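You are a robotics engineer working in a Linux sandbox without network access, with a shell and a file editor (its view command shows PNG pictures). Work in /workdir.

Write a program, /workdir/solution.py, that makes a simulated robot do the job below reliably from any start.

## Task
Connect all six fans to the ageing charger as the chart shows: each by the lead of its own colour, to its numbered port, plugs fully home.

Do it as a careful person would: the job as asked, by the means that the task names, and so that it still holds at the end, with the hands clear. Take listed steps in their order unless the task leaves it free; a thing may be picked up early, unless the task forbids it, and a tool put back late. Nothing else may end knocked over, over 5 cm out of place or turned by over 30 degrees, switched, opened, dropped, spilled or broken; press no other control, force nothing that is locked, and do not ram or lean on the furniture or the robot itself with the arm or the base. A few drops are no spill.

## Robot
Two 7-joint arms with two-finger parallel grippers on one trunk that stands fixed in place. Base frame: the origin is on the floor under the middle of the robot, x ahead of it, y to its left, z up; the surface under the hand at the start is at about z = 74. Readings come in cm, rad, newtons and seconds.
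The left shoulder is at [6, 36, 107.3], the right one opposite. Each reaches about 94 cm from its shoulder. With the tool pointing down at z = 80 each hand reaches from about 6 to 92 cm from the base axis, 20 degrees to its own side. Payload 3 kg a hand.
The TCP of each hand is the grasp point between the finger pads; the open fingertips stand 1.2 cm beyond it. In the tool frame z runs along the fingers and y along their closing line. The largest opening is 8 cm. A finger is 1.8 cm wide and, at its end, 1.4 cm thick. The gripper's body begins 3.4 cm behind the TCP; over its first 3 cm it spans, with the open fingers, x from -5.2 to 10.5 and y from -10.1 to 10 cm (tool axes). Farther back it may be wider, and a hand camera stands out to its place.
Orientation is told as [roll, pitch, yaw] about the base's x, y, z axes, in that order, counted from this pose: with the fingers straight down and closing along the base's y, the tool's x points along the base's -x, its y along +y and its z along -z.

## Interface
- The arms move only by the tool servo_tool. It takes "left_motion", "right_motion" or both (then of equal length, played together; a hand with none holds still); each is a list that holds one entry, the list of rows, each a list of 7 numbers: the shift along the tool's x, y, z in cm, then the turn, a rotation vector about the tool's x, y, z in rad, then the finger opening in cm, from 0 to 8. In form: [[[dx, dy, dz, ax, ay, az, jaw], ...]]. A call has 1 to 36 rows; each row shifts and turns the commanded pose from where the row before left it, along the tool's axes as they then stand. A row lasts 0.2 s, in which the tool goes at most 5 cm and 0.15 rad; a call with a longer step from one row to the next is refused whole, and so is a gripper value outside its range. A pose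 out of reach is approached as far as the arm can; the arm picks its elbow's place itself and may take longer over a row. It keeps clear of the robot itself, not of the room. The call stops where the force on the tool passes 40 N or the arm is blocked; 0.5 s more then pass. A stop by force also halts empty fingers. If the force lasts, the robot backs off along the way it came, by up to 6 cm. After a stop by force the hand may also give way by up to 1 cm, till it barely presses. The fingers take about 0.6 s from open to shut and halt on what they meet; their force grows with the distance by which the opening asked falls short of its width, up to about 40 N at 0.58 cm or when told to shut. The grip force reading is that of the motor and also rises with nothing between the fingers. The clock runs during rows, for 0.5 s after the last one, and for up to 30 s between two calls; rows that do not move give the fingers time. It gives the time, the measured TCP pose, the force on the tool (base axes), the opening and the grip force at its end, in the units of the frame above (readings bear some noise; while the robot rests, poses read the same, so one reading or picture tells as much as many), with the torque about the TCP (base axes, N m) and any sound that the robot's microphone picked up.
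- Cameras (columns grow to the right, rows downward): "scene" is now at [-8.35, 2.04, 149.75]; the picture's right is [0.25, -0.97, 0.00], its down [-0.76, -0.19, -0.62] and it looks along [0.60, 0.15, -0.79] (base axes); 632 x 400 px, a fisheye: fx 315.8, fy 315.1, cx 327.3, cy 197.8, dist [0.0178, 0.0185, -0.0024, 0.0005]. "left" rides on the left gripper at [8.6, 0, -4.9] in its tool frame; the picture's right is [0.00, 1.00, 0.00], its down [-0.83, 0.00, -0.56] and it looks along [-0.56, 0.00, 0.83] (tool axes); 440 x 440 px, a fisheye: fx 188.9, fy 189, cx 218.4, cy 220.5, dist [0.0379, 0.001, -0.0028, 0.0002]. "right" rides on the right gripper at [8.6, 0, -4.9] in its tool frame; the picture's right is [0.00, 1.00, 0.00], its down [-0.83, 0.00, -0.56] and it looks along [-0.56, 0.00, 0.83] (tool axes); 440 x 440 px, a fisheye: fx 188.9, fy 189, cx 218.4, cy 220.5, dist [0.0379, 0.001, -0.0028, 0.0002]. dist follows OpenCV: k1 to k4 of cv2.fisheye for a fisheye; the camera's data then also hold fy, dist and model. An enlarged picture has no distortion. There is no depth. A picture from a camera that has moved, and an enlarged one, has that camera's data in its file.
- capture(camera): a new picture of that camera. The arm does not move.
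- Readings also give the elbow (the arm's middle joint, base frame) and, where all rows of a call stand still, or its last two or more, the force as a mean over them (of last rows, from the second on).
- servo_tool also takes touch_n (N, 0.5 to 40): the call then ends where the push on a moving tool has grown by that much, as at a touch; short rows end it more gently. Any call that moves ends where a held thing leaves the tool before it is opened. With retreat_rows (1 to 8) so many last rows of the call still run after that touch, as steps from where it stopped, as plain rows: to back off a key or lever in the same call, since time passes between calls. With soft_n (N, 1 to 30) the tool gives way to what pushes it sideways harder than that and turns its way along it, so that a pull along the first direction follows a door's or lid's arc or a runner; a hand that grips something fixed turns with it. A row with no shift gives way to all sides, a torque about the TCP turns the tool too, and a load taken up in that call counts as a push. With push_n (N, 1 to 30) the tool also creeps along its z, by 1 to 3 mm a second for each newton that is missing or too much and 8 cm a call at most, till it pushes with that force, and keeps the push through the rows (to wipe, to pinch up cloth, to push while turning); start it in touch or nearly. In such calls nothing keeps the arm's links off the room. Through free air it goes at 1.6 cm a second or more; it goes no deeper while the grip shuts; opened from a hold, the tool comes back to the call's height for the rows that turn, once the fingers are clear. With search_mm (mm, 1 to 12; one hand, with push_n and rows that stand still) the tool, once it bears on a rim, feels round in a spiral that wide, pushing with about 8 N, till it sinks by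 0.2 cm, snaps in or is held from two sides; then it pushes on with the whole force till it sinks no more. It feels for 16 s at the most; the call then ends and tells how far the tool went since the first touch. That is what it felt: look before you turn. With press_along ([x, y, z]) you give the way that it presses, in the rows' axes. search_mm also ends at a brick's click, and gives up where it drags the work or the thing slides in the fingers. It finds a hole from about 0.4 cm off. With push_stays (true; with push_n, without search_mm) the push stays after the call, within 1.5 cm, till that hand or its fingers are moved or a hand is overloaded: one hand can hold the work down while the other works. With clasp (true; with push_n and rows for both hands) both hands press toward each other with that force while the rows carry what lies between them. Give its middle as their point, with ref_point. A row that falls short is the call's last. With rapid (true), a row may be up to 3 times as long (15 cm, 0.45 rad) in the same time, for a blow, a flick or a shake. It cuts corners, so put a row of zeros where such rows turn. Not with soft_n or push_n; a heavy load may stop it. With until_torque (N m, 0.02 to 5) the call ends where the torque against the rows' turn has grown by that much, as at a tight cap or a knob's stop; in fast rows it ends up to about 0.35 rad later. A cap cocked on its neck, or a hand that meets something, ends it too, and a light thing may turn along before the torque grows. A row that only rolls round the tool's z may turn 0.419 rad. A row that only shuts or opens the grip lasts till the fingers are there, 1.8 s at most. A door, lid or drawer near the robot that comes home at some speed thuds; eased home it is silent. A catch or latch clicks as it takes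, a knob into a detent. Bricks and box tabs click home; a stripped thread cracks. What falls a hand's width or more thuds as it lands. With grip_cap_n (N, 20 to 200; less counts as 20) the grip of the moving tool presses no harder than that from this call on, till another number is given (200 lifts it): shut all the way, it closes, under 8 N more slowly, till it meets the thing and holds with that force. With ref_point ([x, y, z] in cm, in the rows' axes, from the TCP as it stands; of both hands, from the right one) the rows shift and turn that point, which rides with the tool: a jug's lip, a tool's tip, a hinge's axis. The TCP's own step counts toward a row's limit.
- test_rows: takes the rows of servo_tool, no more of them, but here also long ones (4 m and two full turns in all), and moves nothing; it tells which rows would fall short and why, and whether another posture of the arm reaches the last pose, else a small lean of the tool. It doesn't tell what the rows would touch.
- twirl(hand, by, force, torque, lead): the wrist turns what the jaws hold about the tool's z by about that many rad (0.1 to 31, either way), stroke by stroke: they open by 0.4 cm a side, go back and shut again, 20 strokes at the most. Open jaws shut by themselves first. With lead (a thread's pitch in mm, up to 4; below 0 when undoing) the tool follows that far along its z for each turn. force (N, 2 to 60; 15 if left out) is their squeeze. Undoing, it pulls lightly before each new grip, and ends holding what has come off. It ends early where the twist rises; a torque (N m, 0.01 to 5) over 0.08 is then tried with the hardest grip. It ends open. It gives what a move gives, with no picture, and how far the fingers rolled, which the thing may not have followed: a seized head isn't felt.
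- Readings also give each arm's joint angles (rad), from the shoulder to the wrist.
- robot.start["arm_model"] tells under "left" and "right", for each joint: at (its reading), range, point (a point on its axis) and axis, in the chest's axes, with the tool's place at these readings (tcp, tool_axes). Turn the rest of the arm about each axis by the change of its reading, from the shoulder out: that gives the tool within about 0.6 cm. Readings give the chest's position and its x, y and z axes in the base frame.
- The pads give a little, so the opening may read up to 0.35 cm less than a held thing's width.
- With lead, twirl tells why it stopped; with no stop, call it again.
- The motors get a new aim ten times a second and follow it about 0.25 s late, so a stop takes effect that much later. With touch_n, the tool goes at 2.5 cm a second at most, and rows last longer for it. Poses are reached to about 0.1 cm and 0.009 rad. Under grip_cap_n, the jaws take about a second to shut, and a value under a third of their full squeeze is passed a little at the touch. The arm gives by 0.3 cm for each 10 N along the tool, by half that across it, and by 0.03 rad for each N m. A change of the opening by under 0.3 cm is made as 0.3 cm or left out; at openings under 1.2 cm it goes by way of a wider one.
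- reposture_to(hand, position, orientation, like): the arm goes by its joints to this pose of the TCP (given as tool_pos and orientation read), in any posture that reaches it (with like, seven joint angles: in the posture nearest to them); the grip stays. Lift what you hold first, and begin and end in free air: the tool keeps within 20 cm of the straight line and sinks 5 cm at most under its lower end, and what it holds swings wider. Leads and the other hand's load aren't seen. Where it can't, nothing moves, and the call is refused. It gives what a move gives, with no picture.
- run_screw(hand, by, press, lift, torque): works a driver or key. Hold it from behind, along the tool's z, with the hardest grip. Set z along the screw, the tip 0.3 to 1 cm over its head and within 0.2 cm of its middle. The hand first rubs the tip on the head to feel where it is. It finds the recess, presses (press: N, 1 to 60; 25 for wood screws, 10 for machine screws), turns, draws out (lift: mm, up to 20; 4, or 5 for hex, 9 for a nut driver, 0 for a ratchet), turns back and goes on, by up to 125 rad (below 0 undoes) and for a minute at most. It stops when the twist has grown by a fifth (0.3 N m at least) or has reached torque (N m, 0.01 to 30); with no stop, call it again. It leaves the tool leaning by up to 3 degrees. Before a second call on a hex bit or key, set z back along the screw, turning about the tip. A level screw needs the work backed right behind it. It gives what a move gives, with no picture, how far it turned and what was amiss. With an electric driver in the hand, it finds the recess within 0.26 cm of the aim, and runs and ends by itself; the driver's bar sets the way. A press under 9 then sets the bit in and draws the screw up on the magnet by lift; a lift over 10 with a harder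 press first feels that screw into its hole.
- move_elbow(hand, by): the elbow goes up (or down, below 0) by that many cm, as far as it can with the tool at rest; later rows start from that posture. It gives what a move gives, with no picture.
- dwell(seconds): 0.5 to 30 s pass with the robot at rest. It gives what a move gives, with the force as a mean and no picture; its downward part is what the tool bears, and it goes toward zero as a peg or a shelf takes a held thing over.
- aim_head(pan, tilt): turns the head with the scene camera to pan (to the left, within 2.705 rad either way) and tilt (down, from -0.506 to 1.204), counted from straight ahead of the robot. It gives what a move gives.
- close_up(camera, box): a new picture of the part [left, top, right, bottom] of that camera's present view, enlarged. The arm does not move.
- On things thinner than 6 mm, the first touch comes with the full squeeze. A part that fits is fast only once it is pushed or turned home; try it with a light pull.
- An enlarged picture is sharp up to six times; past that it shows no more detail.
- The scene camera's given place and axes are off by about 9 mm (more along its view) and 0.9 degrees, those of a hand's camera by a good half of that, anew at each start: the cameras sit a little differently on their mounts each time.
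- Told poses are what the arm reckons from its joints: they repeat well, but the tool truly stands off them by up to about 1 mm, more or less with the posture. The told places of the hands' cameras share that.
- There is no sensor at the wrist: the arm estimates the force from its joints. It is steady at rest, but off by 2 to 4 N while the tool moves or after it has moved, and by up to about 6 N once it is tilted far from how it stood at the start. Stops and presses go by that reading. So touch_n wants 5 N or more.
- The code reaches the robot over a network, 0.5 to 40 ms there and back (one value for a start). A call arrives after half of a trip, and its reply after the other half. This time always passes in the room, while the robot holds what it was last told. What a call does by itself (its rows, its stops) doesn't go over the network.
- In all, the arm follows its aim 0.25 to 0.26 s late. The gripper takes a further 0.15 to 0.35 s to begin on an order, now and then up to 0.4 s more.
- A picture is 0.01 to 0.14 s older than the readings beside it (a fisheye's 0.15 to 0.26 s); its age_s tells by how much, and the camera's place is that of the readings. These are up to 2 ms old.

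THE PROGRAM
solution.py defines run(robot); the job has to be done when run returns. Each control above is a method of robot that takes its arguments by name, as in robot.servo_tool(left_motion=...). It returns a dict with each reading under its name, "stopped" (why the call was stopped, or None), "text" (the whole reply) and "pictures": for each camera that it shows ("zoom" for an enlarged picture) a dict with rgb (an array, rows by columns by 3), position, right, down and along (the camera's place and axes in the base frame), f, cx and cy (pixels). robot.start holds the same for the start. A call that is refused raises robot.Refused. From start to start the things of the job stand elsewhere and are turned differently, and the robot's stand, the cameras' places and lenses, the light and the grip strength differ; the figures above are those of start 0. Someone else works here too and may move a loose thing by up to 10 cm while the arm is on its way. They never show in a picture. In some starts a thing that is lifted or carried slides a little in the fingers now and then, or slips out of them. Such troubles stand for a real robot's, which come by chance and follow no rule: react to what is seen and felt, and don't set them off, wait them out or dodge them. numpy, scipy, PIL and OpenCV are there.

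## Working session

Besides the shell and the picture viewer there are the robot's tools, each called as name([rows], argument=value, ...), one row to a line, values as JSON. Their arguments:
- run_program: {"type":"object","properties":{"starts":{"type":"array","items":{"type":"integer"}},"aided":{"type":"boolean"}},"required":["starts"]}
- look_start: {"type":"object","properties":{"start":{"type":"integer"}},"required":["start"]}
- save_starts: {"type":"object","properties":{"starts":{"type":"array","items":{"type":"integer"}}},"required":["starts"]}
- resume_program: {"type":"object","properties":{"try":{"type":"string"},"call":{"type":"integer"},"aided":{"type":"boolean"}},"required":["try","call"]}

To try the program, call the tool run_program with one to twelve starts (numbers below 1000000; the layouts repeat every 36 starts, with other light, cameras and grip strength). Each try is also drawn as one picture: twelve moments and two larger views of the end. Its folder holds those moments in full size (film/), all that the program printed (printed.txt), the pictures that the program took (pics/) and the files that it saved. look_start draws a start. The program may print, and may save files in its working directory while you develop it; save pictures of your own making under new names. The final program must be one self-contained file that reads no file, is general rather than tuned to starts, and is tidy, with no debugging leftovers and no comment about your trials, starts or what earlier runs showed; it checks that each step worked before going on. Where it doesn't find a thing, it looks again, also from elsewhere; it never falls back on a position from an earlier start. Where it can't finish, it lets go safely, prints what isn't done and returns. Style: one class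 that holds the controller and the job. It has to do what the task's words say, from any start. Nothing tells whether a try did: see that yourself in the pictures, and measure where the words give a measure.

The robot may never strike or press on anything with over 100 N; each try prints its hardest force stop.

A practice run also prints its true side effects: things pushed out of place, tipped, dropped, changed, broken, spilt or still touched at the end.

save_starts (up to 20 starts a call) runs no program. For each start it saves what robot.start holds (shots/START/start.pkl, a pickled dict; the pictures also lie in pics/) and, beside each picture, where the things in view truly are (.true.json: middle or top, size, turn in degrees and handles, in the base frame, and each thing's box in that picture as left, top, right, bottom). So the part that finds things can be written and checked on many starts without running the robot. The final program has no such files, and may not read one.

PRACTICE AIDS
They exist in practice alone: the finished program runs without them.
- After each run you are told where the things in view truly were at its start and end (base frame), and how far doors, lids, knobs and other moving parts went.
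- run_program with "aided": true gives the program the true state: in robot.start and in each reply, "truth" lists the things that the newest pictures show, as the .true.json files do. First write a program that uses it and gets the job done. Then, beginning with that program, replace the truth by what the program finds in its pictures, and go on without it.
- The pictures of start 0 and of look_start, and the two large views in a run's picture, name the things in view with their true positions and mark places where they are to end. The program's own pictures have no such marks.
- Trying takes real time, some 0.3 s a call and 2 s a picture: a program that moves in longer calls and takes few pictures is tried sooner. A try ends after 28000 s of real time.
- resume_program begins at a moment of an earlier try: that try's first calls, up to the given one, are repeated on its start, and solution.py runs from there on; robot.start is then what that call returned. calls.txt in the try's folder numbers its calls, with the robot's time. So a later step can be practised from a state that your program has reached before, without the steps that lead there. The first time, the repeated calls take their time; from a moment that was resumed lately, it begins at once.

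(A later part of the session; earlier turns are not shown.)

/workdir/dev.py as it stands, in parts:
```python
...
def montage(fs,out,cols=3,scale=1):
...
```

run_program(starts=[2520,2557,2594,2631,2668,2705,2742,2779,2816,2853,2890,2927])

```text
start 2520: the program ran to its end; ended at 624 s after 481 calls; force stops 0; side effects: none; picture: runs/084_start2520/film.png
truly, at the start (base frame, cm): blue charge lead middle [46.4, 25.7, 74.2]; blue wide plug middle [60.2, 24.0, 74.4], turned -89.0 degrees; blue narrow plug middle [60.1, 28.0, 74.4], turned -89.0 degrees; yellow charge lead middle [46.9, 14.4, 74.2]; yellow wide plug middle [60.6, 11.9, 74.4], turned -92.0 degrees; yellow narrow plug middle [60.7, 15.9, 74.4], turned -92.0 degrees; green charge lead middle [44.9, -6.9, 74.3]; green wide plug middle [58.5, -1.9, 74.4], turned -66.0 degrees; green narrow plug middle [54.9, 1.6, 74.4], turned -70.0 degrees; purple charge lead middle [45.9, -8.0, 74.3]; purple wide plug middle [59.6, -7.9, 74.4], turned -85.0 degrees; purple narrow plug middle [59.4, -11.3, 74.4], turned -97.0 degrees; white charge lead middle [49.9, -28.9, 74.2]; white wide plug middle [60.7, -20.1, 74.4], turned -57.0 degrees; white narrow plug middle [62.8, -23.5, 74.4], turned -57.0 degrees; pink charge lead middle [42.7, -33.2, 74.4]
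truly, at the end (base frame, cm): blue charge lead middle [54.6, 13.7, 76.1]; blue wide plug middle [66.8, 1.5, 78.0], turned -90.0 degrees; blue narrow plug middle [66.9, 25.5, 79.0], turned -90.0 degrees; yellow charge lead middle [54.6, 7.1, 76.0]; yellow wide plug middle [66.7, -4.6, 78.0], turned -87.0 degrees; yellow narrow plug middle [66.9, 18.5, 79.0], turned -90.0 degrees; green charge lead middle [54.4, 4.2, 75.8]; green wide plug middle [66.7, 4.5, 78.0], turned -90.0 degrees; green narrow plug middle [66.9, 11.4, 79.0], turned -90.0 degrees; purple charge lead middle [55.6, -8.5, 75.9]; purple wide plug middle [66.7, -10.6, 78.0], turned -86.0 degrees; purple narrow plug middle [66.9, -17.5, 79.0], turned -90.0 degrees; white charge lead middle [59.6, -17.6, 76.6]; white wide plug middle [66.7, -1.5, 78.0], turned -90.0 degrees; white narrow plug middle [66.9, -24.5, 79.0], turned -90.0 degrees; pink charge lead middle [55.4, -18.5, 76.0]
All six fans are connected as the chart shows.

start 2557: the program ran to its end; ended at 640 s after 499 calls; force stops 0; side effects: none; picture: runs/084_start2557/film.png
truly, at the start (base frame, cm): blue charge lead middle [45.4, 10.7, 74.2]; blue wide plug middle [58.8, 14.0, 74.4], turned -67.0 degrees; blue narrow plug middle [57.5, 17.8, 74.4], turned -67.0 degrees; yellow charge lead middle [43.9, 3.1, 74.2]; yellow wide plug middle [58.0, 2.6, 74.4], turned -86.0 degrees; yellow narrow plug middle [57.1, 6.6, 74.4], turned -85.0 degrees; green charge lead middle [47.1, -7.1, 74.2]; green wide plug middle [60.9, -5.3, 74.4], turned -74.0 degrees; green narrow plug middle [59.7, -1.5, 74.4], turned -74.0 degrees; purple charge lead middle [48.5, -11.5, 74.3]; purple wide plug middle [62.0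, -14.1, 74.4], turned -114.0 degrees; purple narrow plug middle [60.4, -17.7, 74.4], turned -114.0 degrees; white charge lead middle [38.6, -14.1, 74.2]; white wide plug middle [52.5, -13.7, 74.4], turned -97.0 degrees; white narrow plug middle [52.0, -17.6, 74.4], turned -97.0 degrees; pink charge lead middle [43.8, -31.9, 74.2]
truly, at the end (base frame, cm): blue charge lead middle [54.6, 8.8, 76.2]; blue wide plug middle [66.7, -3.5, 78.0], turned -90.0 degrees; blue narrow plug middle [66.9, 20.5, 79.0], turned -90.0 degrees; yellow charge lead middle [54.6, 2.0, 76.0]; yellow wide plug middle [66.7, -9.5, 77.9], turned -90.0 degrees; yellow narrow plug middle [66.9, 13.5, 79.0], turned -90.0 degrees; green charge lead middle [53.5, 2.7, 75.8]; green wide plug middle [66.7, -0.4, 78.0], turned -92.0 degrees; green narrow plug middle [66.9, 6.4, 79.0], turned -90.0 degrees; purple charge lead middle [53.6, -19.6, 75.8]; purple wide plug middle [66.7, -15.5, 78.0], turned -90.0 degrees; purple narrow plug middle [66.9, -22.5, 79.0], turned -90.0 degrees; white charge lead middle [54.8, -18.6, 76.2]; white wide plug middle [66.7, -6.5, 77.9], turned -90.0 degrees; white narrow plug middle [66.9, -29.5, 79.0], turned -90.0 degrees; pink charge lead middle [54.7, -24.8, 76.2]
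All six fans are connected as the chart shows.

start 2594: the program ran to its end; ended at 1049 s after 761 calls; force stops 0; side effects: none; picture: runs/084_start2594/film.png
truly, at the start (base frame, cm): blue charge lead middle [44.7, 5.3, 74.2]; blue wide plug middle [58.4, 4.1, 74.4], turned -92.0 degrees; blue narrow plug middle [58.4, 8.0, 74.4], turned -86.0 degrees; yellow charge lead middle [55.5, 15.9, 74.2]; yellow wide plug middle [66.5, 7.4, 74.4], turned -119.0 degrees; yellow narrow plug middle [68.4, 10.9, 74.4], turned -119.0 degrees; green charge lead middle [50.6, 0.0, 74.3]; green wide plug middle [64.3, -4.0, 74.4], turned -100.0 degrees; green narrow plug middle [64.0, -0.1, 74.4], turned -95.0 degrees; purple charge lead middle [54.4, -18.8, 74.3]; purple wide plug middle [65.9, -11.1, 74.4], turned -64.0 degrees; purple narrow plug middle [67.6, -14.7, 74.4], turned -65.0 degrees; white charge lead middle [51.3, -20.5, 74.3]; white wide plug middle [64.6, -24.4, 74.4], turned -114.0 degrees; white narrow plug middle [63.0, -28.0, 74.4], turned -115.0 degrees; pink charge lead middle [47.7, -32.0, 74.2]
truly, at the end (base frame, cm): blue charge lead middle [63.0, 7.6, 76.3]; blue wide plug middle [71.7, -3.4, 78.0], turned -93.0 degrees; blue narrow plug middle [71.9, 20.5, 79.0], turned -90.0 degrees; yellow charge lead middle [60.0, 4.2, 76.1]; yellow wide plug middle [71.7, -9.5, 77.9], turned -91.0 degrees; yellow narrow plug middle [71.9, 13.5, 78.9], turned -90.0 degrees; green charge lead middle [58.7, 4.5, 75.7]; green wide plug middle [71.7, -0.5, 78.1], turned -91.0 degrees; green narrow plug middle [71.9, 6.5, 79.0], turned -90.0 degrees; purple charge lead middle [58.6, -19.1, 75.9]; purple wide plug middle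 [71.7, -15.5, 78.0], turned -90.0 degrees; purple narrow plug middle [71.9, -22.4, 79.0], turned -91.0 degrees; white charge lead middle [60.6, -19.5, 76.5]; white wide plug middle [71.7, -6.6, 77.9], turned -88.0 degrees; white narrow plug middle [71.9, -29.5, 79.0], turned -90.0 degrees; pink charge lead middle [59.6, -25.2, 76.3]
All six fans are connected as the chart shows.

start 2631: the program ran to its end; ended at 597 s after 462 calls; force stops 0; side effects: none; picture: runs/084_start2631/film.png
truly, at the start (base frame, cm): blue charge lead middle [56.6, 19.9, 74.2]; blue wide plug middle [69.0, 13.4, 74.4], turned -109.0 degrees; blue narrow plug middle [70.3, 17.2, 74.4], turned -109.0 degrees; yellow charge lead middle [51.3, 1.5, 74.2]; yellow wide plug middle [65.1, -0.4, 74.4], turned -90.0 degrees; yellow narrow plug middle [65.1, 3.6, 74.4], turned -90.0 degrees; green charge lead middle [58.2, -10.5, 74.2]; green wide plug middle [72.1, -9.8, 74.4], turned -79.0 degrees; green narrow plug middle [71.2, -5.9, 74.4], turned -77.0 degrees; purple charge lead middle [56.9, -14.0, 74.3]; purple wide plug middle [70.5, -13.7, 74.4], turned -100.0 degrees; purple narrow plug middle [70.5, -17.6, 74.4], turned -100.0 degrees; white charge lead middle [59.2, -30.3, 74.2]; white wide plug middle [70.9, -22.9, 74.4], turned -61.0 degrees; white narrow plug middle [72.6, -26.5, 74.4], turned -62.0 degrees; pink charge lead middle [48.2, -35.5, 74.2]
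truly, at the end (base frame, cm): blue charge lead middle [64.6, 3.7, 76.2]; blue wide plug middle [76.8, -8.5, 78.0], turned -90.0 degrees; blue narrow plug middle [76.9, 15.4, 79.0], turned -90.0 degrees; yellow charge lead middle [64.5, -3.1, 76.0]; yellow wide plug middle [76.7, -14.6, 78.0], turned -87.0 degrees; yellow narrow plug middle [76.9, 8.4, 79.0], turned -88.0 degrees; green charge lead middle [63.5, -1.9, 75.7]; green wide plug middle [76.7, -5.5, 77.9], turned -90.0 degrees; green narrow plug middle [76.9, 1.6, 79.0], turned -90.0 degrees; purple charge lead middle [63.4, -23.9, 76.0]; purple wide plug middle [76.7, -20.5, 78.0], turned -90.0 degrees; purple narrow plug middle [76.9, -27.5, 79.0], turned -90.0 degrees; white charge lead middle [64.7, -24.7, 76.2]; white wide plug middle [76.8, -11.5, 78.0], turned -90.0 degrees; white narrow plug middle [76.9, -34.6, 79.0], turned -90.0 degrees; pink charge lead middle [64.9, -28.0, 75.9]
All six fans are connected as the chart shows.

start 2668: the program ran to its end; ended at 1401 s after 998 calls; force stops 0; side effects: none; picture: runs/084_start2668/film.png
truly, at the start (base frame, cm): blue charge lead middle [39.4, 25.2, 74.3]; blue wide plug middle [53.1, 25.4, 74.4], turned -82.0 degrees; blue narrow plug middle [52.9, 29.4, 74.4], turned -81.0 degrees; yellow charge lead middle [38.6, 22.2, 74.2]; yellow wide plug middle [51.0, 15.6, 74.4], turned -108.0 degrees; yellow narrow plug middle [52.1, 19.5, 74.4], turned -108.0 degrees; green charge lead middle [40.8, 4.0, 74.2]; green wide plug middle [54.3, 7.2, 74.4], turned -69.0 degrees; green narrow plug middle [52.9, 10.9, 74.4], turned -69.0 degrees; purple charge lead middle [43.8, -11.2, 74.2]; purple wide plug middle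 [56.2, -4.3, 74.4], turned -66.0 degrees; purple narrow plug middle [57.1, -8.3, 74.4], turned -68.0 degrees; white charge lead middle [43.2, -18.4, 74.2]; white wide plug middle [56.0, -13.2, 74.4], turned -76.0 degrees; white narrow plug middle [57.2, -17.1, 74.4], turned -79.0 degrees; pink charge lead middle [43.6, -34.7, 74.2]
truly, at the end (base frame, cm): blue charge lead middle [49.5, 17.8, 76.4]; blue wide plug middle [61.8, 6.5, 78.0], turned -90.0 degrees; blue narrow plug middle [61.7, 30.3, 79.0], turned -86.0 degrees; yellow charge lead middle [49.7, 12.8, 75.9]; yellow wide plug middle [61.7, 0.5, 78.1], turned -90.0 degrees; yellow narrow plug middle [61.9, 23.6, 79.0], turned -90.0 degrees; green charge lead middle [48.5, 12.5, 75.8]; green wide plug middle [61.7, 9.5, 78.0], turned -90.0 degrees; green narrow plug middle [61.9, 16.5, 79.0], turned -90.0 degrees; purple charge lead middle [48.5, -10.1, 75.8]; purple wide plug middle [61.8, -5.5, 78.0], turned -90.0 degrees; purple narrow plug middle [61.9, -12.5, 79.0], turned -90.0 degrees; white charge lead middle [49.5, -7.9, 76.1]; white wide plug middle [61.7, 3.5, 78.0], turned -90.0 degrees; white narrow plug middle [61.9, -19.4, 79.0], turned -90.0 degrees; pink charge lead middle [49.7, -14.9, 76.1]
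All six fans are connected as the chart shows.

start 2705: the program ran to its end; ended at 602 s after 485 calls; force stops 0; side effects: none; picture: runs/084_start2705/film.png
truly, at the start (base frame, cm): blue charge lead middle [37.8, 14.4, 74.2]; blue wide plug middle [51.6, 12.6, 74.4], turned -89.0 degrees; blue narrow plug middle [51.5, 16.6, 74.4], turned -89.0 degrees; yellow charge lead middle [40.9, -1.6, 74.2]; yellow wide plug middle [54.8, -0.5, 74.4], turned -77.0 degrees; yellow narrow plug middle [53.9, 3.4, 74.4], turned -77.0 degrees; green charge lead middle [40.3, -10.5, 74.4]; green wide plug middle [54.0, -10.5, 74.4], turned -90.0 degrees; green narrow plug middle [53.7, -6.5, 74.4], turned -85.0 degrees; purple charge lead middle [43.2, -13.0, 74.3]; purple wide plug middle [57.3, -14.5, 74.4], turned -98.0 degrees; purple narrow plug middle [55.9, -18.0, 74.4], turned -106.0 degrees; white charge lead middle [43.5, -16.2, 74.5]; white wide plug middle [56.7, -22.8, 74.4], turned -124.0 degrees; white narrow plug middle [52.8, -25.0, 74.4], turned -116.0 degrees; pink charge lead middle [38.3, -41.7, 74.2]
truly, at the end (base frame, cm): blue charge lead middle [49.6, 3.7, 76.2]; blue wide plug middle [61.8, -8.5, 78.0], turned -90.0 degrees; blue narrow plug middle [61.9, 15.5, 79.0], turned -90.0 degrees; yellow charge lead middle [49.6, -2.7, 76.0]; yellow wide plug middle [61.7, -14.5, 78.0], turned -90.0 degrees; yellow narrow plug middle [61.9, 8.5, 79.0], turned -90.0 degrees; green charge lead middle [48.4, -1.8, 75.8]; green wide plug middle [61.7, -5.5, 78.0], turned -90.0 degrees; green narrow plug middle [61.9, 1.6, 79.0], turned -90.0 degrees; purple charge lead middle [48.6, -23.3, 75.6]; purple wide plug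 middle [61.7, -20.5, 77.9], turned -89.0 degrees; purple narrow plug middle [61.9, -27.4, 79.0], turned -90.0 degrees; white charge lead middle [49.5, -23.1, 76.0]; white wide plug middle [61.7, -11.5, 78.0], turned -90.0 degrees; white narrow plug middle [61.9, -34.5, 79.0], turned -90.0 degrees; pink charge lead middle [49.7, -29.8, 76.2]
All six fans are connected as the chart shows.

start 2742: the program ran to its end; ended at 615 s after 476 calls; force stops 0; side effects: none; picture: runs/084_start2742/film.png
truly, at the start (base frame, cm): blue charge lead middle [43.4, 24.9, 74.2]; blue wide plug middle [57.3, 24.0, 74.4], turned -85.0 degrees; blue narrow plug middle [56.9, 28.0, 74.4], turned -85.0 degrees; yellow charge lead middle [38.3, 18.0, 74.2]; yellow wide plug middle [51.5, 13.6, 74.4], turned -100.0 degrees; yellow narrow plug middle [52.2, 17.6, 74.4], turned -100.0 degrees; green charge lead middle [44.3, 10.2, 74.2]; green wide plug middle [57.5, 5.9, 74.4], turned -100.0 degrees; green narrow plug middle [58.1, 9.8, 74.4], turned -100.0 degrees; purple charge lead middle [42.3, -8.7, 74.2]; purple wide plug middle [53.7, -3.1, 74.4], turned -90.0 degrees; purple narrow plug middle [56.9, -6.7, 74.4], turned -73.0 degrees; white charge lead middle [36.9, -10.3, 74.3]; white wide plug middle [50.7, -10.4, 74.5], turned -99.0 degrees; white narrow plug middle [50.2, -14.8, 74.4], turned -93.0 degrees; pink charge lead middle [43.9, -22.0, 74.2]
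truly, at the end (base frame, cm): blue charge lead middle [49.6, 18.8, 76.2]; blue wide plug middle [61.8, 6.5, 78.0], turned -90.0 degrees; blue narrow plug middle [61.9, 30.5, 79.0], turned -90.0 degrees; yellow charge lead middle [49.8, 11.6, 75.8]; yellow wide plug middle [61.7, 0.5, 77.9], turned -90.0 degrees; yellow narrow plug middle [61.9, 23.4, 79.0], turned -90.0 degrees; green charge lead middle [48.6, 14.7, 75.7]; green wide plug middle [61.7, 9.6, 78.0], turned -94.0 degrees; green narrow plug middle [61.9, 16.5, 79.0], turned -90.0 degrees; purple charge lead middle [48.8, -11.7, 75.9]; purple wide plug middle [61.8, -5.5, 78.0], turned -90.0 degrees; purple narrow plug middle [61.9, -12.5, 79.0], turned -90.0 degrees; white charge lead middle [49.5, -8.0, 75.9]; white wide plug middle [61.7, 3.5, 77.9], turned -90.0 degrees; white narrow plug middle [61.9, -19.5, 79.0], turned -90.0 degrees; pink charge lead middle [49.7, -14.8, 76.2]
All six fans are connected as the chart shows.

start 2779: the program ran to its end; ended at 611 s after 463 calls; force stops 0; side effects: none; picture: runs/084_start2779/film.png
truly, at the start (base frame, cm): blue charge lead middle [49.7, 25.7, 74.2]; blue wide plug middle [62.6, 20.3, 74.4], turned -105.0 degrees; blue narrow plug middle [63.5, 24.1, 74.4], turned -105.0 degrees; yellow charge lead middle [42.6, 9.9, 74.2]; yellow wide plug middle [55.8, 5.2, 74.4], turned -101.0 degrees; yellow narrow plug middle [56.5, 9.1, 74.4], turned -101.0 degrees; green charge lead middle [43.7, -3.9, 74.2]; green wide plug middle [57.3, -6.8, 74.4], turned -94.0 degrees; green narrow plug middle [57.6, -2.9, 74.4], turned -94.0 degrees; purple charge lead middle [46.5, -14.1, 74.2]; purple wide plug middle [60.4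, -14.3, 74.4], turned -99.0 degrees; purple narrow plug middle [59.8, -18.2, 74.4], turned -99.0 degrees; white charge lead middle [40.2, -23.1, 74.3]; white wide plug middle [53.9, -19.0, 74.4], turned -82.0 degrees; white narrow plug middle [53.6, -22.2, 74.4], turned -75.0 degrees; pink charge lead middle [47.0, -23.2, 74.2]
truly, at the end (base frame, cm): blue charge lead middle [54.8, 9.5, 75.9]; blue wide plug middle [66.8, -3.5, 78.0], turned -90.0 degrees; blue narrow plug middle [66.9, 20.6, 78.9], turned -90.0 degrees; yellow charge lead middle [54.6, 2.0, 75.8]; yellow wide plug middle [66.7, -9.6, 78.0], turned -88.0 degrees; yellow narrow plug middle [66.9, 13.5, 79.0], turned -90.0 degrees; green charge lead middle [54.4, 4.9, 76.1]; green wide plug middle [66.7, -0.4, 78.0], turned -94.0 degrees; green narrow plug middle [66.9, 6.5, 79.0], turned -90.0 degrees; purple charge lead middle [53.5, -20.0, 75.7]; purple wide plug middle [66.7, -15.6, 78.0], turned -87.0 degrees; purple narrow plug middle [66.9, -22.5, 78.9], turned -90.0 degrees; white charge lead middle [54.8, -17.2, 76.0]; white wide plug middle [66.8, -6.5, 78.0], turned -90.0 degrees; white narrow plug middle [66.9, -29.4, 79.0], turned -91.0 degrees; pink charge lead middle [54.7, -24.8, 76.2]
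All six fans are connected as the chart shows.

start 2816: the program ran to its end; ended at 628 s after 499 calls; force stops 0; side effects: none; picture: runs/084_start2816/film.png
truly, at the start (base frame, cm): blue charge lead middle [53.7, 14.5, 74.2]; blue wide plug middle [66.3, 8.5, 74.4], turned -107.0 degrees; blue narrow plug middle [67.4, 12.3, 74.4], turned -107.0 degrees; yellow charge lead middle [46.3, -1.7, 74.3]; yellow wide plug middle [60.1, -0.2, 74.5], turned -76.0 degrees; yellow narrow plug middle [59.0, 3.8, 74.4], turned -80.0 degrees; green charge lead middle [54.6, -3.1, 74.3]; green wide plug middle [66.4, -10.0, 74.4], turned -109.0 degrees; green narrow plug middle [68.4, -6.5, 74.4], turned -112.0 degrees; purple charge lead middle [51.2, -17.0, 74.2]; purple wide plug middle [65.1, -17.3, 74.4], turned -100.0 degrees; purple narrow plug middle [64.5, -21.2, 74.4], turned -100.0 degrees; white charge lead middle [51.6, -29.3, 74.2]; white wide plug middle [65.6, -29.3, 74.4], turned -99.0 degrees; white narrow plug middle [65.0, -33.3, 74.4], turned -99.0 degrees; pink charge lead middle [53.4, -42.2, 74.2]
truly, at the end (base frame, cm): blue charge lead middle [59.6, 3.5, 76.2]; blue wide plug middle [71.7, -8.6, 78.0], turned -88.0 degrees; blue narrow plug middle [71.9, 15.4, 79.0], turned -90.0 degrees; yellow charge lead middle [59.6, -3.1, 75.9]; yellow wide plug middle [71.7, -14.5, 78.0], turned -89.0 degrees; yellow narrow plug middle [71.9, 8.5, 79.0], turned -90.0 degrees; green charge lead middle [58.9, 0.7, 75.7]; green wide plug middle [71.7, -5.5, 78.0], turned -90.0 degrees; green narrow plug middle [71.9, 1.5, 79.0], turned -90.0 degrees; purple charge lead middle [58.5, -24.9, 75.7]; purple wide plug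 middle [71.7, -20.6, 78.0], turned -86.0 degrees; purple narrow plug middle [71.9, -27.5, 79.0], turned -90.0 degrees; white charge lead middle [59.5, -23.1, 76.0]; white wide plug middle [71.8, -11.5, 78.0], turned -90.0 degrees; white narrow plug middle [71.9, -34.5, 78.9], turned -90.0 degrees; pink charge lead middle [59.8, -30.4, 76.0]
All six fans are connected as the chart shows.

start 2853: the program ran to its end; ended at 539 s after 434 calls; force stops 0; side effects: none; picture: runs/084_start2853/film.png
truly, at the start (base frame, cm): blue charge lead middle [54.5, 33.5, 74.2]; blue wide plug middle [68.4, 32.5, 74.4], turned -86.0 degrees; blue narrow plug middle [68.1, 36.5, 74.4], turned -86.0 degrees; yellow charge lead middle [54.6, 22.9, 74.2]; yellow wide plug middle [68.5, 21.3, 74.4], turned -88.0 degrees; yellow narrow plug middle [68.3, 25.3, 74.4], turned -88.0 degrees; green charge lead middle [50.5, 16.5, 74.2]; green wide plug middle [63.5, 11.6, 74.4], turned -102.0 degrees; green narrow plug middle [64.3, 15.6, 74.4], turned -102.0 degrees; purple charge lead middle [51.1, 5.0, 74.2]; purple wide plug middle [65.0, 3.5, 74.4], turned -105.0 degrees; purple narrow plug middle [63.9, -0.4, 74.4], turned -105.0 degrees; white charge lead middle [50.0, -7.7, 74.2]; white wide plug middle [63.9, -7.1, 74.4], turned -96.0 degrees; white narrow plug middle [63.5, -11.1, 74.4], turned -96.0 degrees; pink charge lead middle [49.2, -16.8, 74.2]
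truly, at the end (base frame, cm): blue charge lead middle [59.6, 23.8, 76.2]; blue wide plug middle [71.8, 11.5, 78.0], turned -90.0 degrees; blue narrow plug middle [71.9, 35.6, 79.0], turned -90.0 degrees; yellow charge lead middle [59.6, 17.0, 76.0]; yellow wide plug middle [71.7, 5.5, 78.0], turned -89.0 degrees; yellow narrow plug middle [71.9, 28.4, 79.0], turned -90.0 degrees; green charge lead middle [58.8, 20.7, 75.8]; green wide plug middle [71.7, 14.6, 78.0], turned -93.0 degrees; green narrow plug middle [71.9, 21.5, 79.0], turned -90.0 degrees; purple charge lead middle [58.4, -4.6, 75.9]; purple wide plug middle [71.7, -0.6, 78.0], turned -86.0 degrees; purple narrow plug middle [71.9, -7.6, 79.0], turned -90.0 degrees; white charge lead middle [59.8, -4.7, 76.1]; white wide plug middle [71.7, 8.4, 78.0], turned -88.0 degrees; white narrow plug middle [71.9, -14.5, 79.0], turned -90.0 degrees; pink charge lead middle [59.7, -8.4, 76.3]
All six fans are connected as the chart shows.

start 2890: the program ran to its end; ended at 1242 s after 936 calls; force stops 0; side effects: none; picture: runs/084_start2890/film.png
truly, at the start (base frame, cm): blue charge lead middle [45.5, 21.7, 74.2]; blue wide plug middle [57.1, 13.9, 74.4], turned -116.0 degrees; blue narrow plug middle [58.8, 17.5, 74.4], turned -116.0 degrees; yellow charge lead middle [43.0, 8.3, 74.2]; yellow wide plug middle [56.7, 5.7, 74.4], turned -92.0 degrees; yellow narrow plug middle [56.8, 9.7, 74.4], turned -92.0 degrees; green charge lead middle [44.1, -1.9, 74.3]; green wide plug middle [58.2, -2.3, 74.4], turned -86.0 degrees; green narrow plug middle [57.3, 1.4, 74.4], turned -74.0 degrees; purple charge lead middle [45.0, -8.1, 74.2]; purple wide plug middle [58.2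, -9.9, 74.4], turned -93.0 degrees; purple narrow plug middle [57.9, -13.7, 74.4], turned -101.0 degrees; white charge lead middle [44.2, -27.1, 74.2]; white wide plug middle [55.1, -18.4, 74.4], turned -60.0 degrees; white narrow plug middle [57.1, -21.8, 74.4], turned -60.0 degrees; pink charge lead middle [45.5, -41.6, 74.2]
truly, at the end (base frame, cm): blue charge lead middle [49.6, 8.7, 76.1]; blue wide plug middle [61.7, -3.5, 78.1], turned -90.0 degrees; blue narrow plug middle [61.9, 20.5, 79.0], turned -90.0 degrees; yellow charge lead middle [49.6, 1.7, 75.9]; yellow wide plug middle [61.7, -9.5, 78.0], turned -90.0 degrees; yellow narrow plug middle [61.9, 13.5, 79.0], turned -90.0 degrees; green charge lead middle [49.9, -1.5, 75.8]; green wide plug middle [61.7, -0.5, 78.0], turned -91.0 degrees; green narrow plug middle [61.9, 6.5, 79.0], turned -90.0 degrees; purple charge lead middle [50.1, -14.0, 75.7]; purple wide plug middle [61.7, -15.5, 78.0], turned -91.0 degrees; purple narrow plug middle [61.9, -22.6, 79.0], turned -90.0 degrees; white charge lead middle [49.6, -18.0, 76.0]; white wide plug middle [61.8, -6.5, 78.0], turned -90.0 degrees; white narrow plug middle [61.9, -29.5, 79.0], turned -90.0 degrees; pink charge lead middle [51.9, -24.2, 76.7]
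All six fans are connected as the chart shows.

start 2927: the program ran to its end; ended at 552 s after 422 calls; force stops 0; side effects: none; picture: runs/084_start2927/film.png
truly, at the start (base frame, cm): blue charge lead middle [40.9, 30.3, 74.2]; blue wide plug middle [53.5, 24.4, 74.4], turned -107.0 degrees; blue narrow plug middle [54.6, 28.3, 74.4], turned -107.0 degrees; yellow charge lead middle [45.6, 21.6, 74.3]; yellow wide plug middle [58.6, 18.7, 74.4], turned -103.0 degrees; yellow narrow plug middle [59.5, 22.6, 74.4], turned -103.0 degrees; green charge lead middle [44.4, 13.1, 74.2]; green wide plug middle [57.2, 7.6, 74.4], turned -105.0 degrees; green narrow plug middle [58.2, 11.4, 74.4], turned -105.0 degrees; purple charge lead middle [48.5, -1.9, 74.2]; purple wide plug middle [62.4, -0.7, 74.4], turned -93.0 degrees; purple narrow plug middle [62.0, -4.6, 74.4], turned -95.0 degrees; white charge lead middle [46.1, -7.1, 74.3]; white wide plug middle [59.4, -11.7, 74.4], turned -116.0 degrees; white narrow plug middle [57.3, -15.2, 74.4], turned -118.0 degrees; pink charge lead middle [41.2, -28.1, 74.2]
truly, at the end (base frame, cm): blue charge lead middle [54.6, 18.7, 76.1]; blue wide plug middle [66.8, 6.5, 78.0], turned -90.0 degrees; blue narrow plug middle [66.9, 30.5, 79.0], turned -90.0 degrees; yellow charge lead middle [56.0, 12.1, 76.4]; yellow wide plug middle [66.7, 0.5, 78.0], turned -90.0 degrees; yellow narrow plug middle [66.9, 23.5, 79.0], turned -90.0 degrees; green charge lead middle [53.5, 14.1, 75.8]; green wide plug middle [66.7, 9.6, 78.0], turned -93.0 degrees; green narrow plug middle [66.9, 16.5, 79.0], turned -90.0 degrees; purple charge lead middle [54.8, -8.0, 75.9]; purple wide plug middle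 [66.7, -5.6, 78.0], turned -86.0 degrees; purple narrow plug middle [66.9, -12.5, 79.0], turned -90.0 degrees; white charge lead middle [54.5, -8.1, 76.0]; white wide plug middle [66.7, 3.4, 78.0], turned -89.0 degrees; white narrow plug middle [66.9, -19.5, 79.0], turned -92.0 degrees; pink charge lead middle [54.7, -14.7, 76.2]
All six fans are connected as the chart shows.
```

```bash
cd /workdir; ls runs/084_start2668 runs/084_start2668/pics | head -30; grep -n -i "snap\|pop\|click" runs/084_start2668/calls.txt | cut -c1-260 | head -40; head -5 runs/084_start2668/calls.txt | cut -c1-300; cat src/60_insert.py
```

```text
runs/084_start2668:
calls.txt
film
film.png
pics
printed.txt
solution.py

runs/084_start2668/pics:
000_left.json
000_left.png
000_right.json
000_right.png
000_scene.json
000_scene.png
005_scene.json
005_scene.png
006_zoom.json
006_zoom.png
008_zoom.json
008_zoom.png
011_zoom.json
011_zoom.png
013_zoom.json
013_zoom.png
016_zoom.json
016_zoom.png
018_zoom.json
018_zoom.png
021_zoom.json
1 2.8 s servo_tool
2 5.5 s servo_tool
3 6.8 s aim_head
4 6.8 s capture
5 6.9 s close_up

    # ---------------------------------------------------------------- plugging in

    def holding(self, hand, kind):
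        return -0.36 < self.state[hand + "_grip_width"] - PLUG_SIZE[kind][1] < 0.08

    @staticmethod
    def overlap(kind, held):
        """The length of a plug, from its rear, that the fingers reach along."""
        return FINGER_WIDTH / 2 + PLUG_SIZE[kind][0] / 2 - held[0, 3]

    def measure_held(self, hand, key, held, port):
        """Looks at the held plug and its port; returns its pose in the hand (None if it isn't there) and the view."""
        kind = key[1]
        corners = self.box(self.hand_pose(hand) @ held, [-2.8, 2.2], [-1.6, 1.6], [-0.8, 0.8])
        view = self.close_up(hand, np.concatenate([corners, self.box(port, [0], [-1.2, 1.2], [-0.8, 0.8])]))
        fingers, gap = view["hand"], self.state[hand + "_grip_width"]

        def hidden(points):
            rays = view["pose"][:3, 3] + (points - view["pose"][:3, 3]) * np.linspace(0.6, 1, 60)[:, None, None]
            x, y, z = np.moveaxis(placed(inverse(fingers), rays), -1, 0)
            return ((np.abs(x) < 1.0) & (z > -1.3) & (np.abs(y) - gap / 2 > np.where(z < PAD_TOP, -0.1, 0.7))).any(0)

        best = None, 0.25
        for slide in (0, -0.5, -1, 0.4):
            guess, overlap = fingers @ held @ pose(x=slide), self.overlap(kind, held) - slide
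            like = self.likeness(view, guess, key)
            if like is not None and best[1] < 0.85:
                roll = 0.01 if gap < PLUG_SIZE[kind][1] - 0.05 else 0.1
                trust = [0.15, 0.05, 0.04, roll, 0.025, np.interp(overlap, [0.5, 1], [0.06, 0.005])]
                pivot = (overlap - PLUG_SIZE[kind][0]) / 2
                plug, share = self.fit_plug([view], [like], guess, kind, trust, hidden, pivot)
                if share > best[1] + 0.15:
                    best = inverse(fingers) @ plug, share
                elif best[0] is None:
                    best = held, best[1]
        self.note("held", best[1], gap, *((best[0][:3, 3], angles(best[0])) if best[0] is not None else ()), "prior", held[:3, 3], angles(held))
        self.note("keep", dict(held=held, fit=held if best[0] is None else best[0], key=key))
        return best[0], view

    def push_on(self, hand, goal, first, limit, rim=-np.inf):
        """Pushes toward a pose in short steps, steering against the arm's give, till a plug snaps in or meets the rim.

        Returns the depth that it reached before the push grew hard enough to slide a plug in the fingers, and the
        hardest push.
        """
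        ahead, trim, hardest, gently = self.bench[:3, 0], np.zeros(3), 0, first
        self.snapped = False
        for depth in np.arange(first, 1.9, 0.25):
            force = self.force(hand)
            miss = (goal - self.hand_pose(hand))[:3, 3] + 0.02 * (force - np.clip(force, -3, 3))
            trim += 0.75 * (miss - ahead * (miss @ ahead))
            stopped = self.move(hand, pose(*ahead * depth + trim) @ goal, step=0.13, settle=1, pressing=True)
            reached, hardest = (self.hand_pose(hand) - goal)[:3, 3] @ ahead, max(hardest, -self.force(hand) @ ahead)
            self.note("step", depth, (inverse(goal) @ self.hand_pose(hand))[:3, 3], angles(inverse(goal) @ self.hand_pose(hand))[1], self.force(hand), self.snapped)
            if hardest < HARD_PUSH:
                gently = reached
            too_hard = hardest > (11.5 if reached < rim else limit)
            if stopped or too_hard or reached > 0.45 or (self.snapped and depth > 0.5):
                break
        self.note("push", [gently, hardest], (inverse(goal) @ self.hand_pose(hand))[:3, 3], self.force(hand), "snap" if self.snapped else None)
        self.move(hand, pose(*ahead * (reached + 0.15)) @ goal, step=0.5, settle=1, pressing=True)
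        return gently, hardest

    def push_in(self, hand, key, held, port):
        """Pushes the held plug into the port from just before it; returns whether it could be left there."""
        metal = METAL[key[1]]
        goal = port @ pose(x=-PLUG_SIZE[key[1]][0] / 2) @ inverse(held)

        def at(depth):
            return pose(*port[:3, 0] * depth) @ goal

        self.move(hand, at(-metal - 0.5), step=0.8, settle=2)
        depth, hardest = self.push_on(hand, goal, -metal, 25, 0.18 - metal)
        if self.snapped or (key[1] == "wide" and depth > -0.5):
            self.withdraw(hand, key, self.snapped and hardest < HARD_PUSH)
            return True
        self.move(hand, at(-metal - 1.5), step=0.5, settle=1, pressing=True)
        return False

    def withdraw(self, hand, key, eased_in):
        """Slides the fingers off the plug in its port, presses it home unless it snapped in with ease, and rises."""
        opening = PLUG_SIZE[key[1]][1] + (0.2 if self.has_neighbour(key) else 0.6)
        self.set_jaw(hand, max(self.state[hand + "_grip_width"] + 0.33, opening))
        if self.has_neighbour(key) or not eased_in:
            back = placed(inverse(self.behind(key, 0.9)), self.aim[hand][:3, 3])[0]
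            self.move(hand, self.drawn_back(self.aim[hand], back), step=0.4, settle=1, pressing=True)
            if not eased_in:
                snapped_before = self.snapped
                self.press_back(hand, key, True)
                self.in_doubt |= not (snapped_before or self.snapped)
        self.rise(hand)

    def fit_to_push(self, key, held):
        most = 0.65 if self.has_neighbour(key) else 2.3
        return np.abs(angles(held)).max() < 0.23 and 0.15 < self.overlap(key[1], held) < most

    def plug_in(self, hand, key, held):
        """Takes the held plug to its port and pushes it in; returns whether it is home."""
        kind = key[1]
        port = self.bench @ self.ports[key]
        standoff = port @ pose(x=-2.1 - METAL[kind] - PLUG_SIZE[kind][0] / 2)
        if self.move(hand, lifted(standoff @ inverse(held), CARRY_HEIGHT), step=3):
            return False
        for rise in (0.08, 0.25, -0.08):
            if self.move(hand, standoff @ inverse(held), step=1.5, settle=STILL) or not self.holding(hand, kind):
                return False
            held, view = self.measure_held(hand, key, held, port)
            if held is None or not self.fit_to_push(key, held):
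                return False
            mouth = self.find_port(view, port[:3, 3], kind, (0.35, 0.3))
            self.note("mouth", None if mouth is None else mouth - port[:3, 3])
            shift = np.zeros(3) if mouth is None else mouth - port[:3, 3]
            if self.push_in(hand, key, held, pose(*shift) @ port @ pose(z=rise)):
                return True
        return False

    def behind(self, key, gap):
        """The pose of the hand with the fingers that far behind a plug in its port."""
        return self.home(key) @ pose(-PLUG_SIZE[key[1]][0] / 2 - FINGER_WIDTH / 2 - gap, 0, 0.8)

    def press_back(self, hand, key, firmly):
        """Presses on a plug's back, with a finger either side of its sleeve, and opens before they can drag it out."""
        self.move(hand, self.behind(key, 0.9), step=0.4, settle=1, pressing=True)
        self.set_jaw(hand, 0.72)
        self.note("pressing", key)
        self.push_on(hand, self.behind(key, 0), -0.25, 27 if firmly else 12)
        self.move(hand, self.drawn_back(self.aim[hand], 0.25), settle=1, pressing=True)
        self.set_jaw(hand, 1.3 if self.has_neighbour(key) else 2)

    def press_home(self, hand, key, plug):
        """Comes down astride the cable of a plug that was seen at this pose in its port, and presses it home."""
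        self.use(hand)
        self.presses[key] += 1
        cable = placed(plug, [-PLUG_SIZE[key[1]][0] / 2 - FINGER_WIDTH / 2 - 1, 0, 0])
        before = pose(*cable, yaw=angles(self.bench)[2]) @ pose(z=0.8)
        way = self.raised(hand, SAFE_HEIGHT), lifted(before, SAFE_HEIGHT), before @ pose(z=2.5)
        if not (self.move(hand, *way, jaw=1.6) or self.move(hand, before, step=0.4, touch_n=7, settle=1)):
            self.press_back(hand, key, self.seat_error(key, plug)[0] > 0.05)
        self.rise(hand)

    def seat_error(self, key, plug):
        """How far a plug stands out of its port, how far beside its middle, and how far it is askew."""
        off, nose = inverse(self.home(key)) @ plug, [PLUG_SIZE[key[1]][0] / 2, 0, 0]
        front = placed(off, nose) - nose
        return -front[0], np.abs(front[1:]).max(), np.abs(angles(off)[1:]).max()

    def fit_seated(self, views, key):
        """The pose of a plug in its port, judged by its rear; None if it isn't there."""
        home = self.home(key)
        likes = [self.likeness(view, home, key) for view in views]
        if any(like is None for like in likes):
            return None
        for out in (0, 0.55):
            plug, share = self.fit_plug(views, likes, home @ pose(x=-out), key[1], [0.3, 0.1, 0.1, 0.05, 0.1, 0.1],
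                                        lambda points: placed(inverse(home), points)[:, 0] > 0.3)
            self.note("seat", key, share, placed(inverse(home) @ plug, [PLUG_SIZE[key[1]][0] / 2, 0, 0]) - [PLUG_SIZE[key[1]][0] / 2, 0, 0], angles(inverse(home) @ plug))
            if share > 0.5 and self.seat_error(key, plug)[1] < 0.5:
                return plug
        return None

    def check_group(self, keys, ports, distance, sides):
        """Looks at the plugs in a group of ports and marks those that need a press; returns those it doesn't see."""
        middle = np.mean(ports, 0) - [1.5, 0, 0]
        hand = min(HANDS, key=lambda hand: self.overreach(hand, self.bench @ pose(*middle)))
        self.use(hand)
        views, unseen = [], []
        for aside in sides:
            self.hover(hand, placed(self.bench, [-distance, middle[1] + aside, 18]))
            views.append(self.close_up(hand, [self.box(self.home(key), [-3, 2], [-2, 2], [0]) for key in keys]))
        for key in keys:
            plug = self.fit_seated(views, key)
            if plug is None:
                unseen.append(key)
                continue
            out, _, askew = self.seat_error(key, plug)
            if out > 0.05 + 0.04 * min(self.presses[key], 2) or askew > 0.08 + 0.04 * self.presses[key]:
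                self.slack[key] = hand, plug
        return unseen

    def check_ports(self):
        """Looks at all plugs that should be in, twice where in doubt; a missing one will be sought below its port."""
        self.slack, self.in_doubt = {}, False
        for ports in (FAN_PORTS[:3], CHARGER_PORTS[:3], CHARGER_PORTS[3:], FAN_PORTS[3:]):
            keys = [key for key in self.seated if tuple(self.ports[key][:3, 3]) in ports]
            for distance, sides in ((6, (-4, 4)), (10, (-7, 7))):
                if keys:
                    keys = self.check_group(keys, ports, distance, sides)
            for key in keys:
                self.seated.remove(key)
                self.plugs[key] = levelled(self.home(key) @ pose(x=-2), 0.4)
```

```bash
cd /workdir; cat tmp/pink.py; PYTHONPATH=$PYTHONPATH:. python3 tmp/pink.py 084
```

```text
import sys,glob,os,numpy as np,cv2
from PIL import Image
from dev import montage
ims=[]
for d in sorted(glob.glob(f'runs/{sys.argv[1]}_start*'),key=lambda d:int(d.split('start')[1])):
    pics=sorted(glob.glob(d+'/pics/*.png'),key=lambda f:int(os.path.basename(f).split('_')[0]))
    for f in (pics[-3],pics[-1]):
        im=np.array(Image.open(f).convert('RGB')); k=min(310/im.shape[1],170/im.shape[0])
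        im=cv2.resize(im,None,fx=k,fy=k,interpolation=cv2.INTER_AREA)
        cv2.putText(im,d.split('start')[1],(4,14),0,0.5,(255,255,0),1,cv2.LINE_AA); ims.append(im)
montage(ims,'tmp/m.png',cols=4)
```

View /workdir/tmp/m.png

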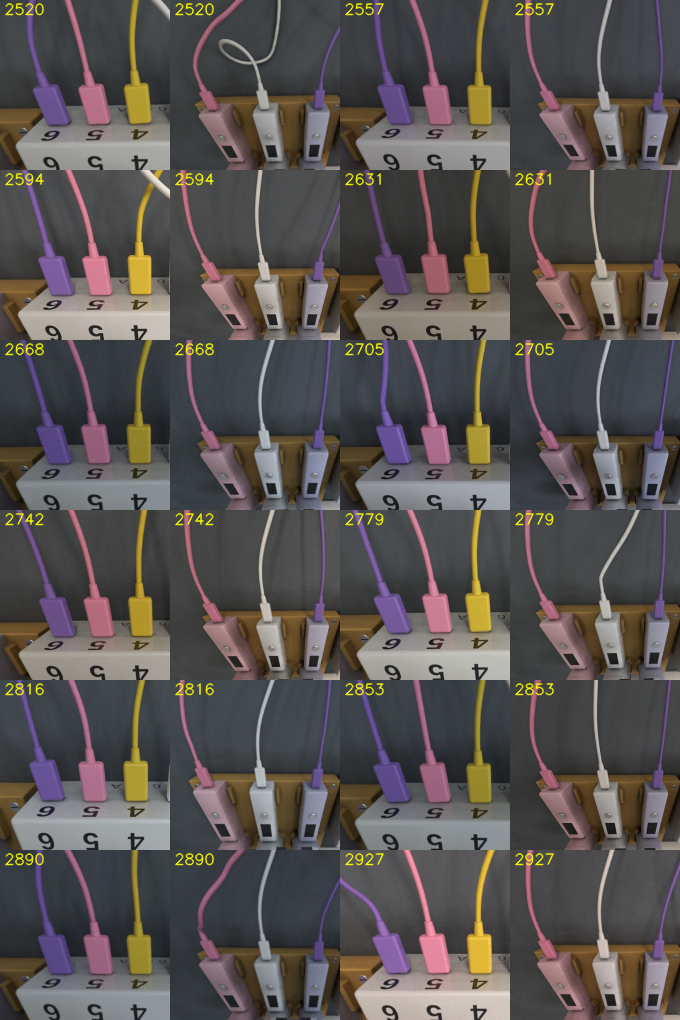

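```bash
cd /workdir; tail -90 runs/084_start2668/calls.txt | tr '\n' ';'; ls runs/084_start2668/pics | grep png | sort -n | tail -24 | tr '\n' ' '
```

```text
909 1272.7 s servo_tool;910 1272.8 s close_up;911 1275.8 s servo_tool;912 1275.8 s close_up;913 1277.7 s servo_tool;914 1277.8 s close_up;915 1281.5 s servo_tool;916 1285.1 s servo_tool;917 1285.1 s close_up;918 1287.0 s servo_tool;919 1287.1 s close_up;920 1290.0 s servo_tool;921 1290.1 s close_up;922 1292.0 s servo_tool;923 1292.0 s close_up;924 1295.6 s servo_tool;925 1298.4 s servo_tool;926 1300.5 s servo_tool;927 1301.7 s servo_tool;928 1302.6 s servo_tool;929 1304.5 s servo_tool;930 1305.9 s servo_tool;931 1307.2 s servo_tool;932 1308.3 s servo_tool;933 1309.5 s servo_tool;934 1310.6 s servo_tool;935 1311.5 s servo_tool;936 1312.7 s servo_tool;937 1313.8 s servo_tool;938 1313.9 s close_up;939 1315.2 s servo_tool;940 1317.3 s servo_tool;941 1318.5 s servo_tool;942 1319.6 s servo_tool;943 1321.6 s servo_tool;944 1322.9 s servo_tool;945 1324.0 s servo_tool;946 1325.4 s servo_tool;947 1326.7 s servo_tool;948 1327.9 s servo_tool;949 1328.8 s servo_tool;950 1330.1 s servo_tool;951 1331.3 s servo_tool;952 1331.3 s close_up;953 1335.0 s servo_tool;954 1338.5 s servo_tool;955 1340.7 s servo_tool;956 1341.8 s servo_tool;957 1343.0 s servo_tool;958 1344.9 s servo_tool;959 1345.8 s servo_tool;960 1346.8 s servo_tool;961 1347.9 s servo_tool;962 1349.0 s servo_tool;963 1349.1 s close_up;964 1350.6 s servo_tool;965 1352.7 s servo_tool;966 1353.8 s servo_tool;967 1355.0 s servo_tool;968 1356.9 s servo_tool;969 1358.1 s servo_tool;970 1359.2 s servo_tool;971 1360.3 s servo_tool;972 1361.5 s servo_tool;973 1362.6 s servo_tool;974 1363.8 s servo_tool;975 1365.1 s servo_tool;976 1366.0 s servo_tool;977 1367.6 s servo_tool;978 1368.7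 s servo_tool;979 1368.8 s close_up;980 1372.7 s servo_tool;981 1376.2 s servo_tool;982 1376.2 s close_up;983 1378.2 s servo_tool;984 1378.2 s close_up;985 1381.2 s servo_tool;986 1381.2 s close_up;987 1383.2 s servo_tool;988 1383.2 s close_up;989 1387.3 s servo_tool;990 1390.9 s servo_tool;991 1390.9 s close_up;992 1392.9 s servo_tool;993 1392.9 s close_up;994 1395.9 s servo_tool;995 1395.9 s close_up;996 1397.9 s servo_tool;997 1397.9 s close_up;998 1401.5 s servo_tool;946_zoom.png 948_zoom.png 956_zoom.png 969_zoom.png 971_zoom.png 973_zoom.png 975_zoom.png 977_zoom.png 980_zoom.png 982_zoom.png 984_zoom.png 986_zoom.png 1002_zoom.png 1016_zoom.png 1027_zoom.png 1043_zoom.png 1047_zoom.png 1049_zoom.png 1051_zoom.png 1053_zoom.png 1056_zoom.png 1058_zoom.png 1060_zoom.png 1062_zoom.png 
```

```bash
cd /workdir; cat > tmp/sh.py <<'E'
import sys,numpy as np,cv2
from PIL import Image
from dev import montage
d=sys.argv[1]; size=int(sys.argv[2]); cols=int(sys.argv[3]); ims=[]
import glob
for n in sys.argv[4:]:
    f=glob.glob(f'runs/{d}/pics/{int(n):03d}_*.png')[0]
    im=np.array(Image.open(f).convert('RGB')); k=size/max(im.shape[:2])
    im=cv2.resize(im,None,fx=k,fy=k,interpolation=cv2.INTER_AREA if k<1 else cv2.INTER_CUBIC)
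    cv2.putText(im,n,(4,14),0,0.5,(255,255,0),1,cv2.LINE_AA); ims.append(im)
montage(ims,'tmp/m.png',cols=cols)
E
PYTHONPATH=$PYTHONPATH:. python3 tmp/sh.py 084_start2668 520 3 969 971 1002 1016 1027 1043 1047 1049 1051
```

```text
(no output)
```

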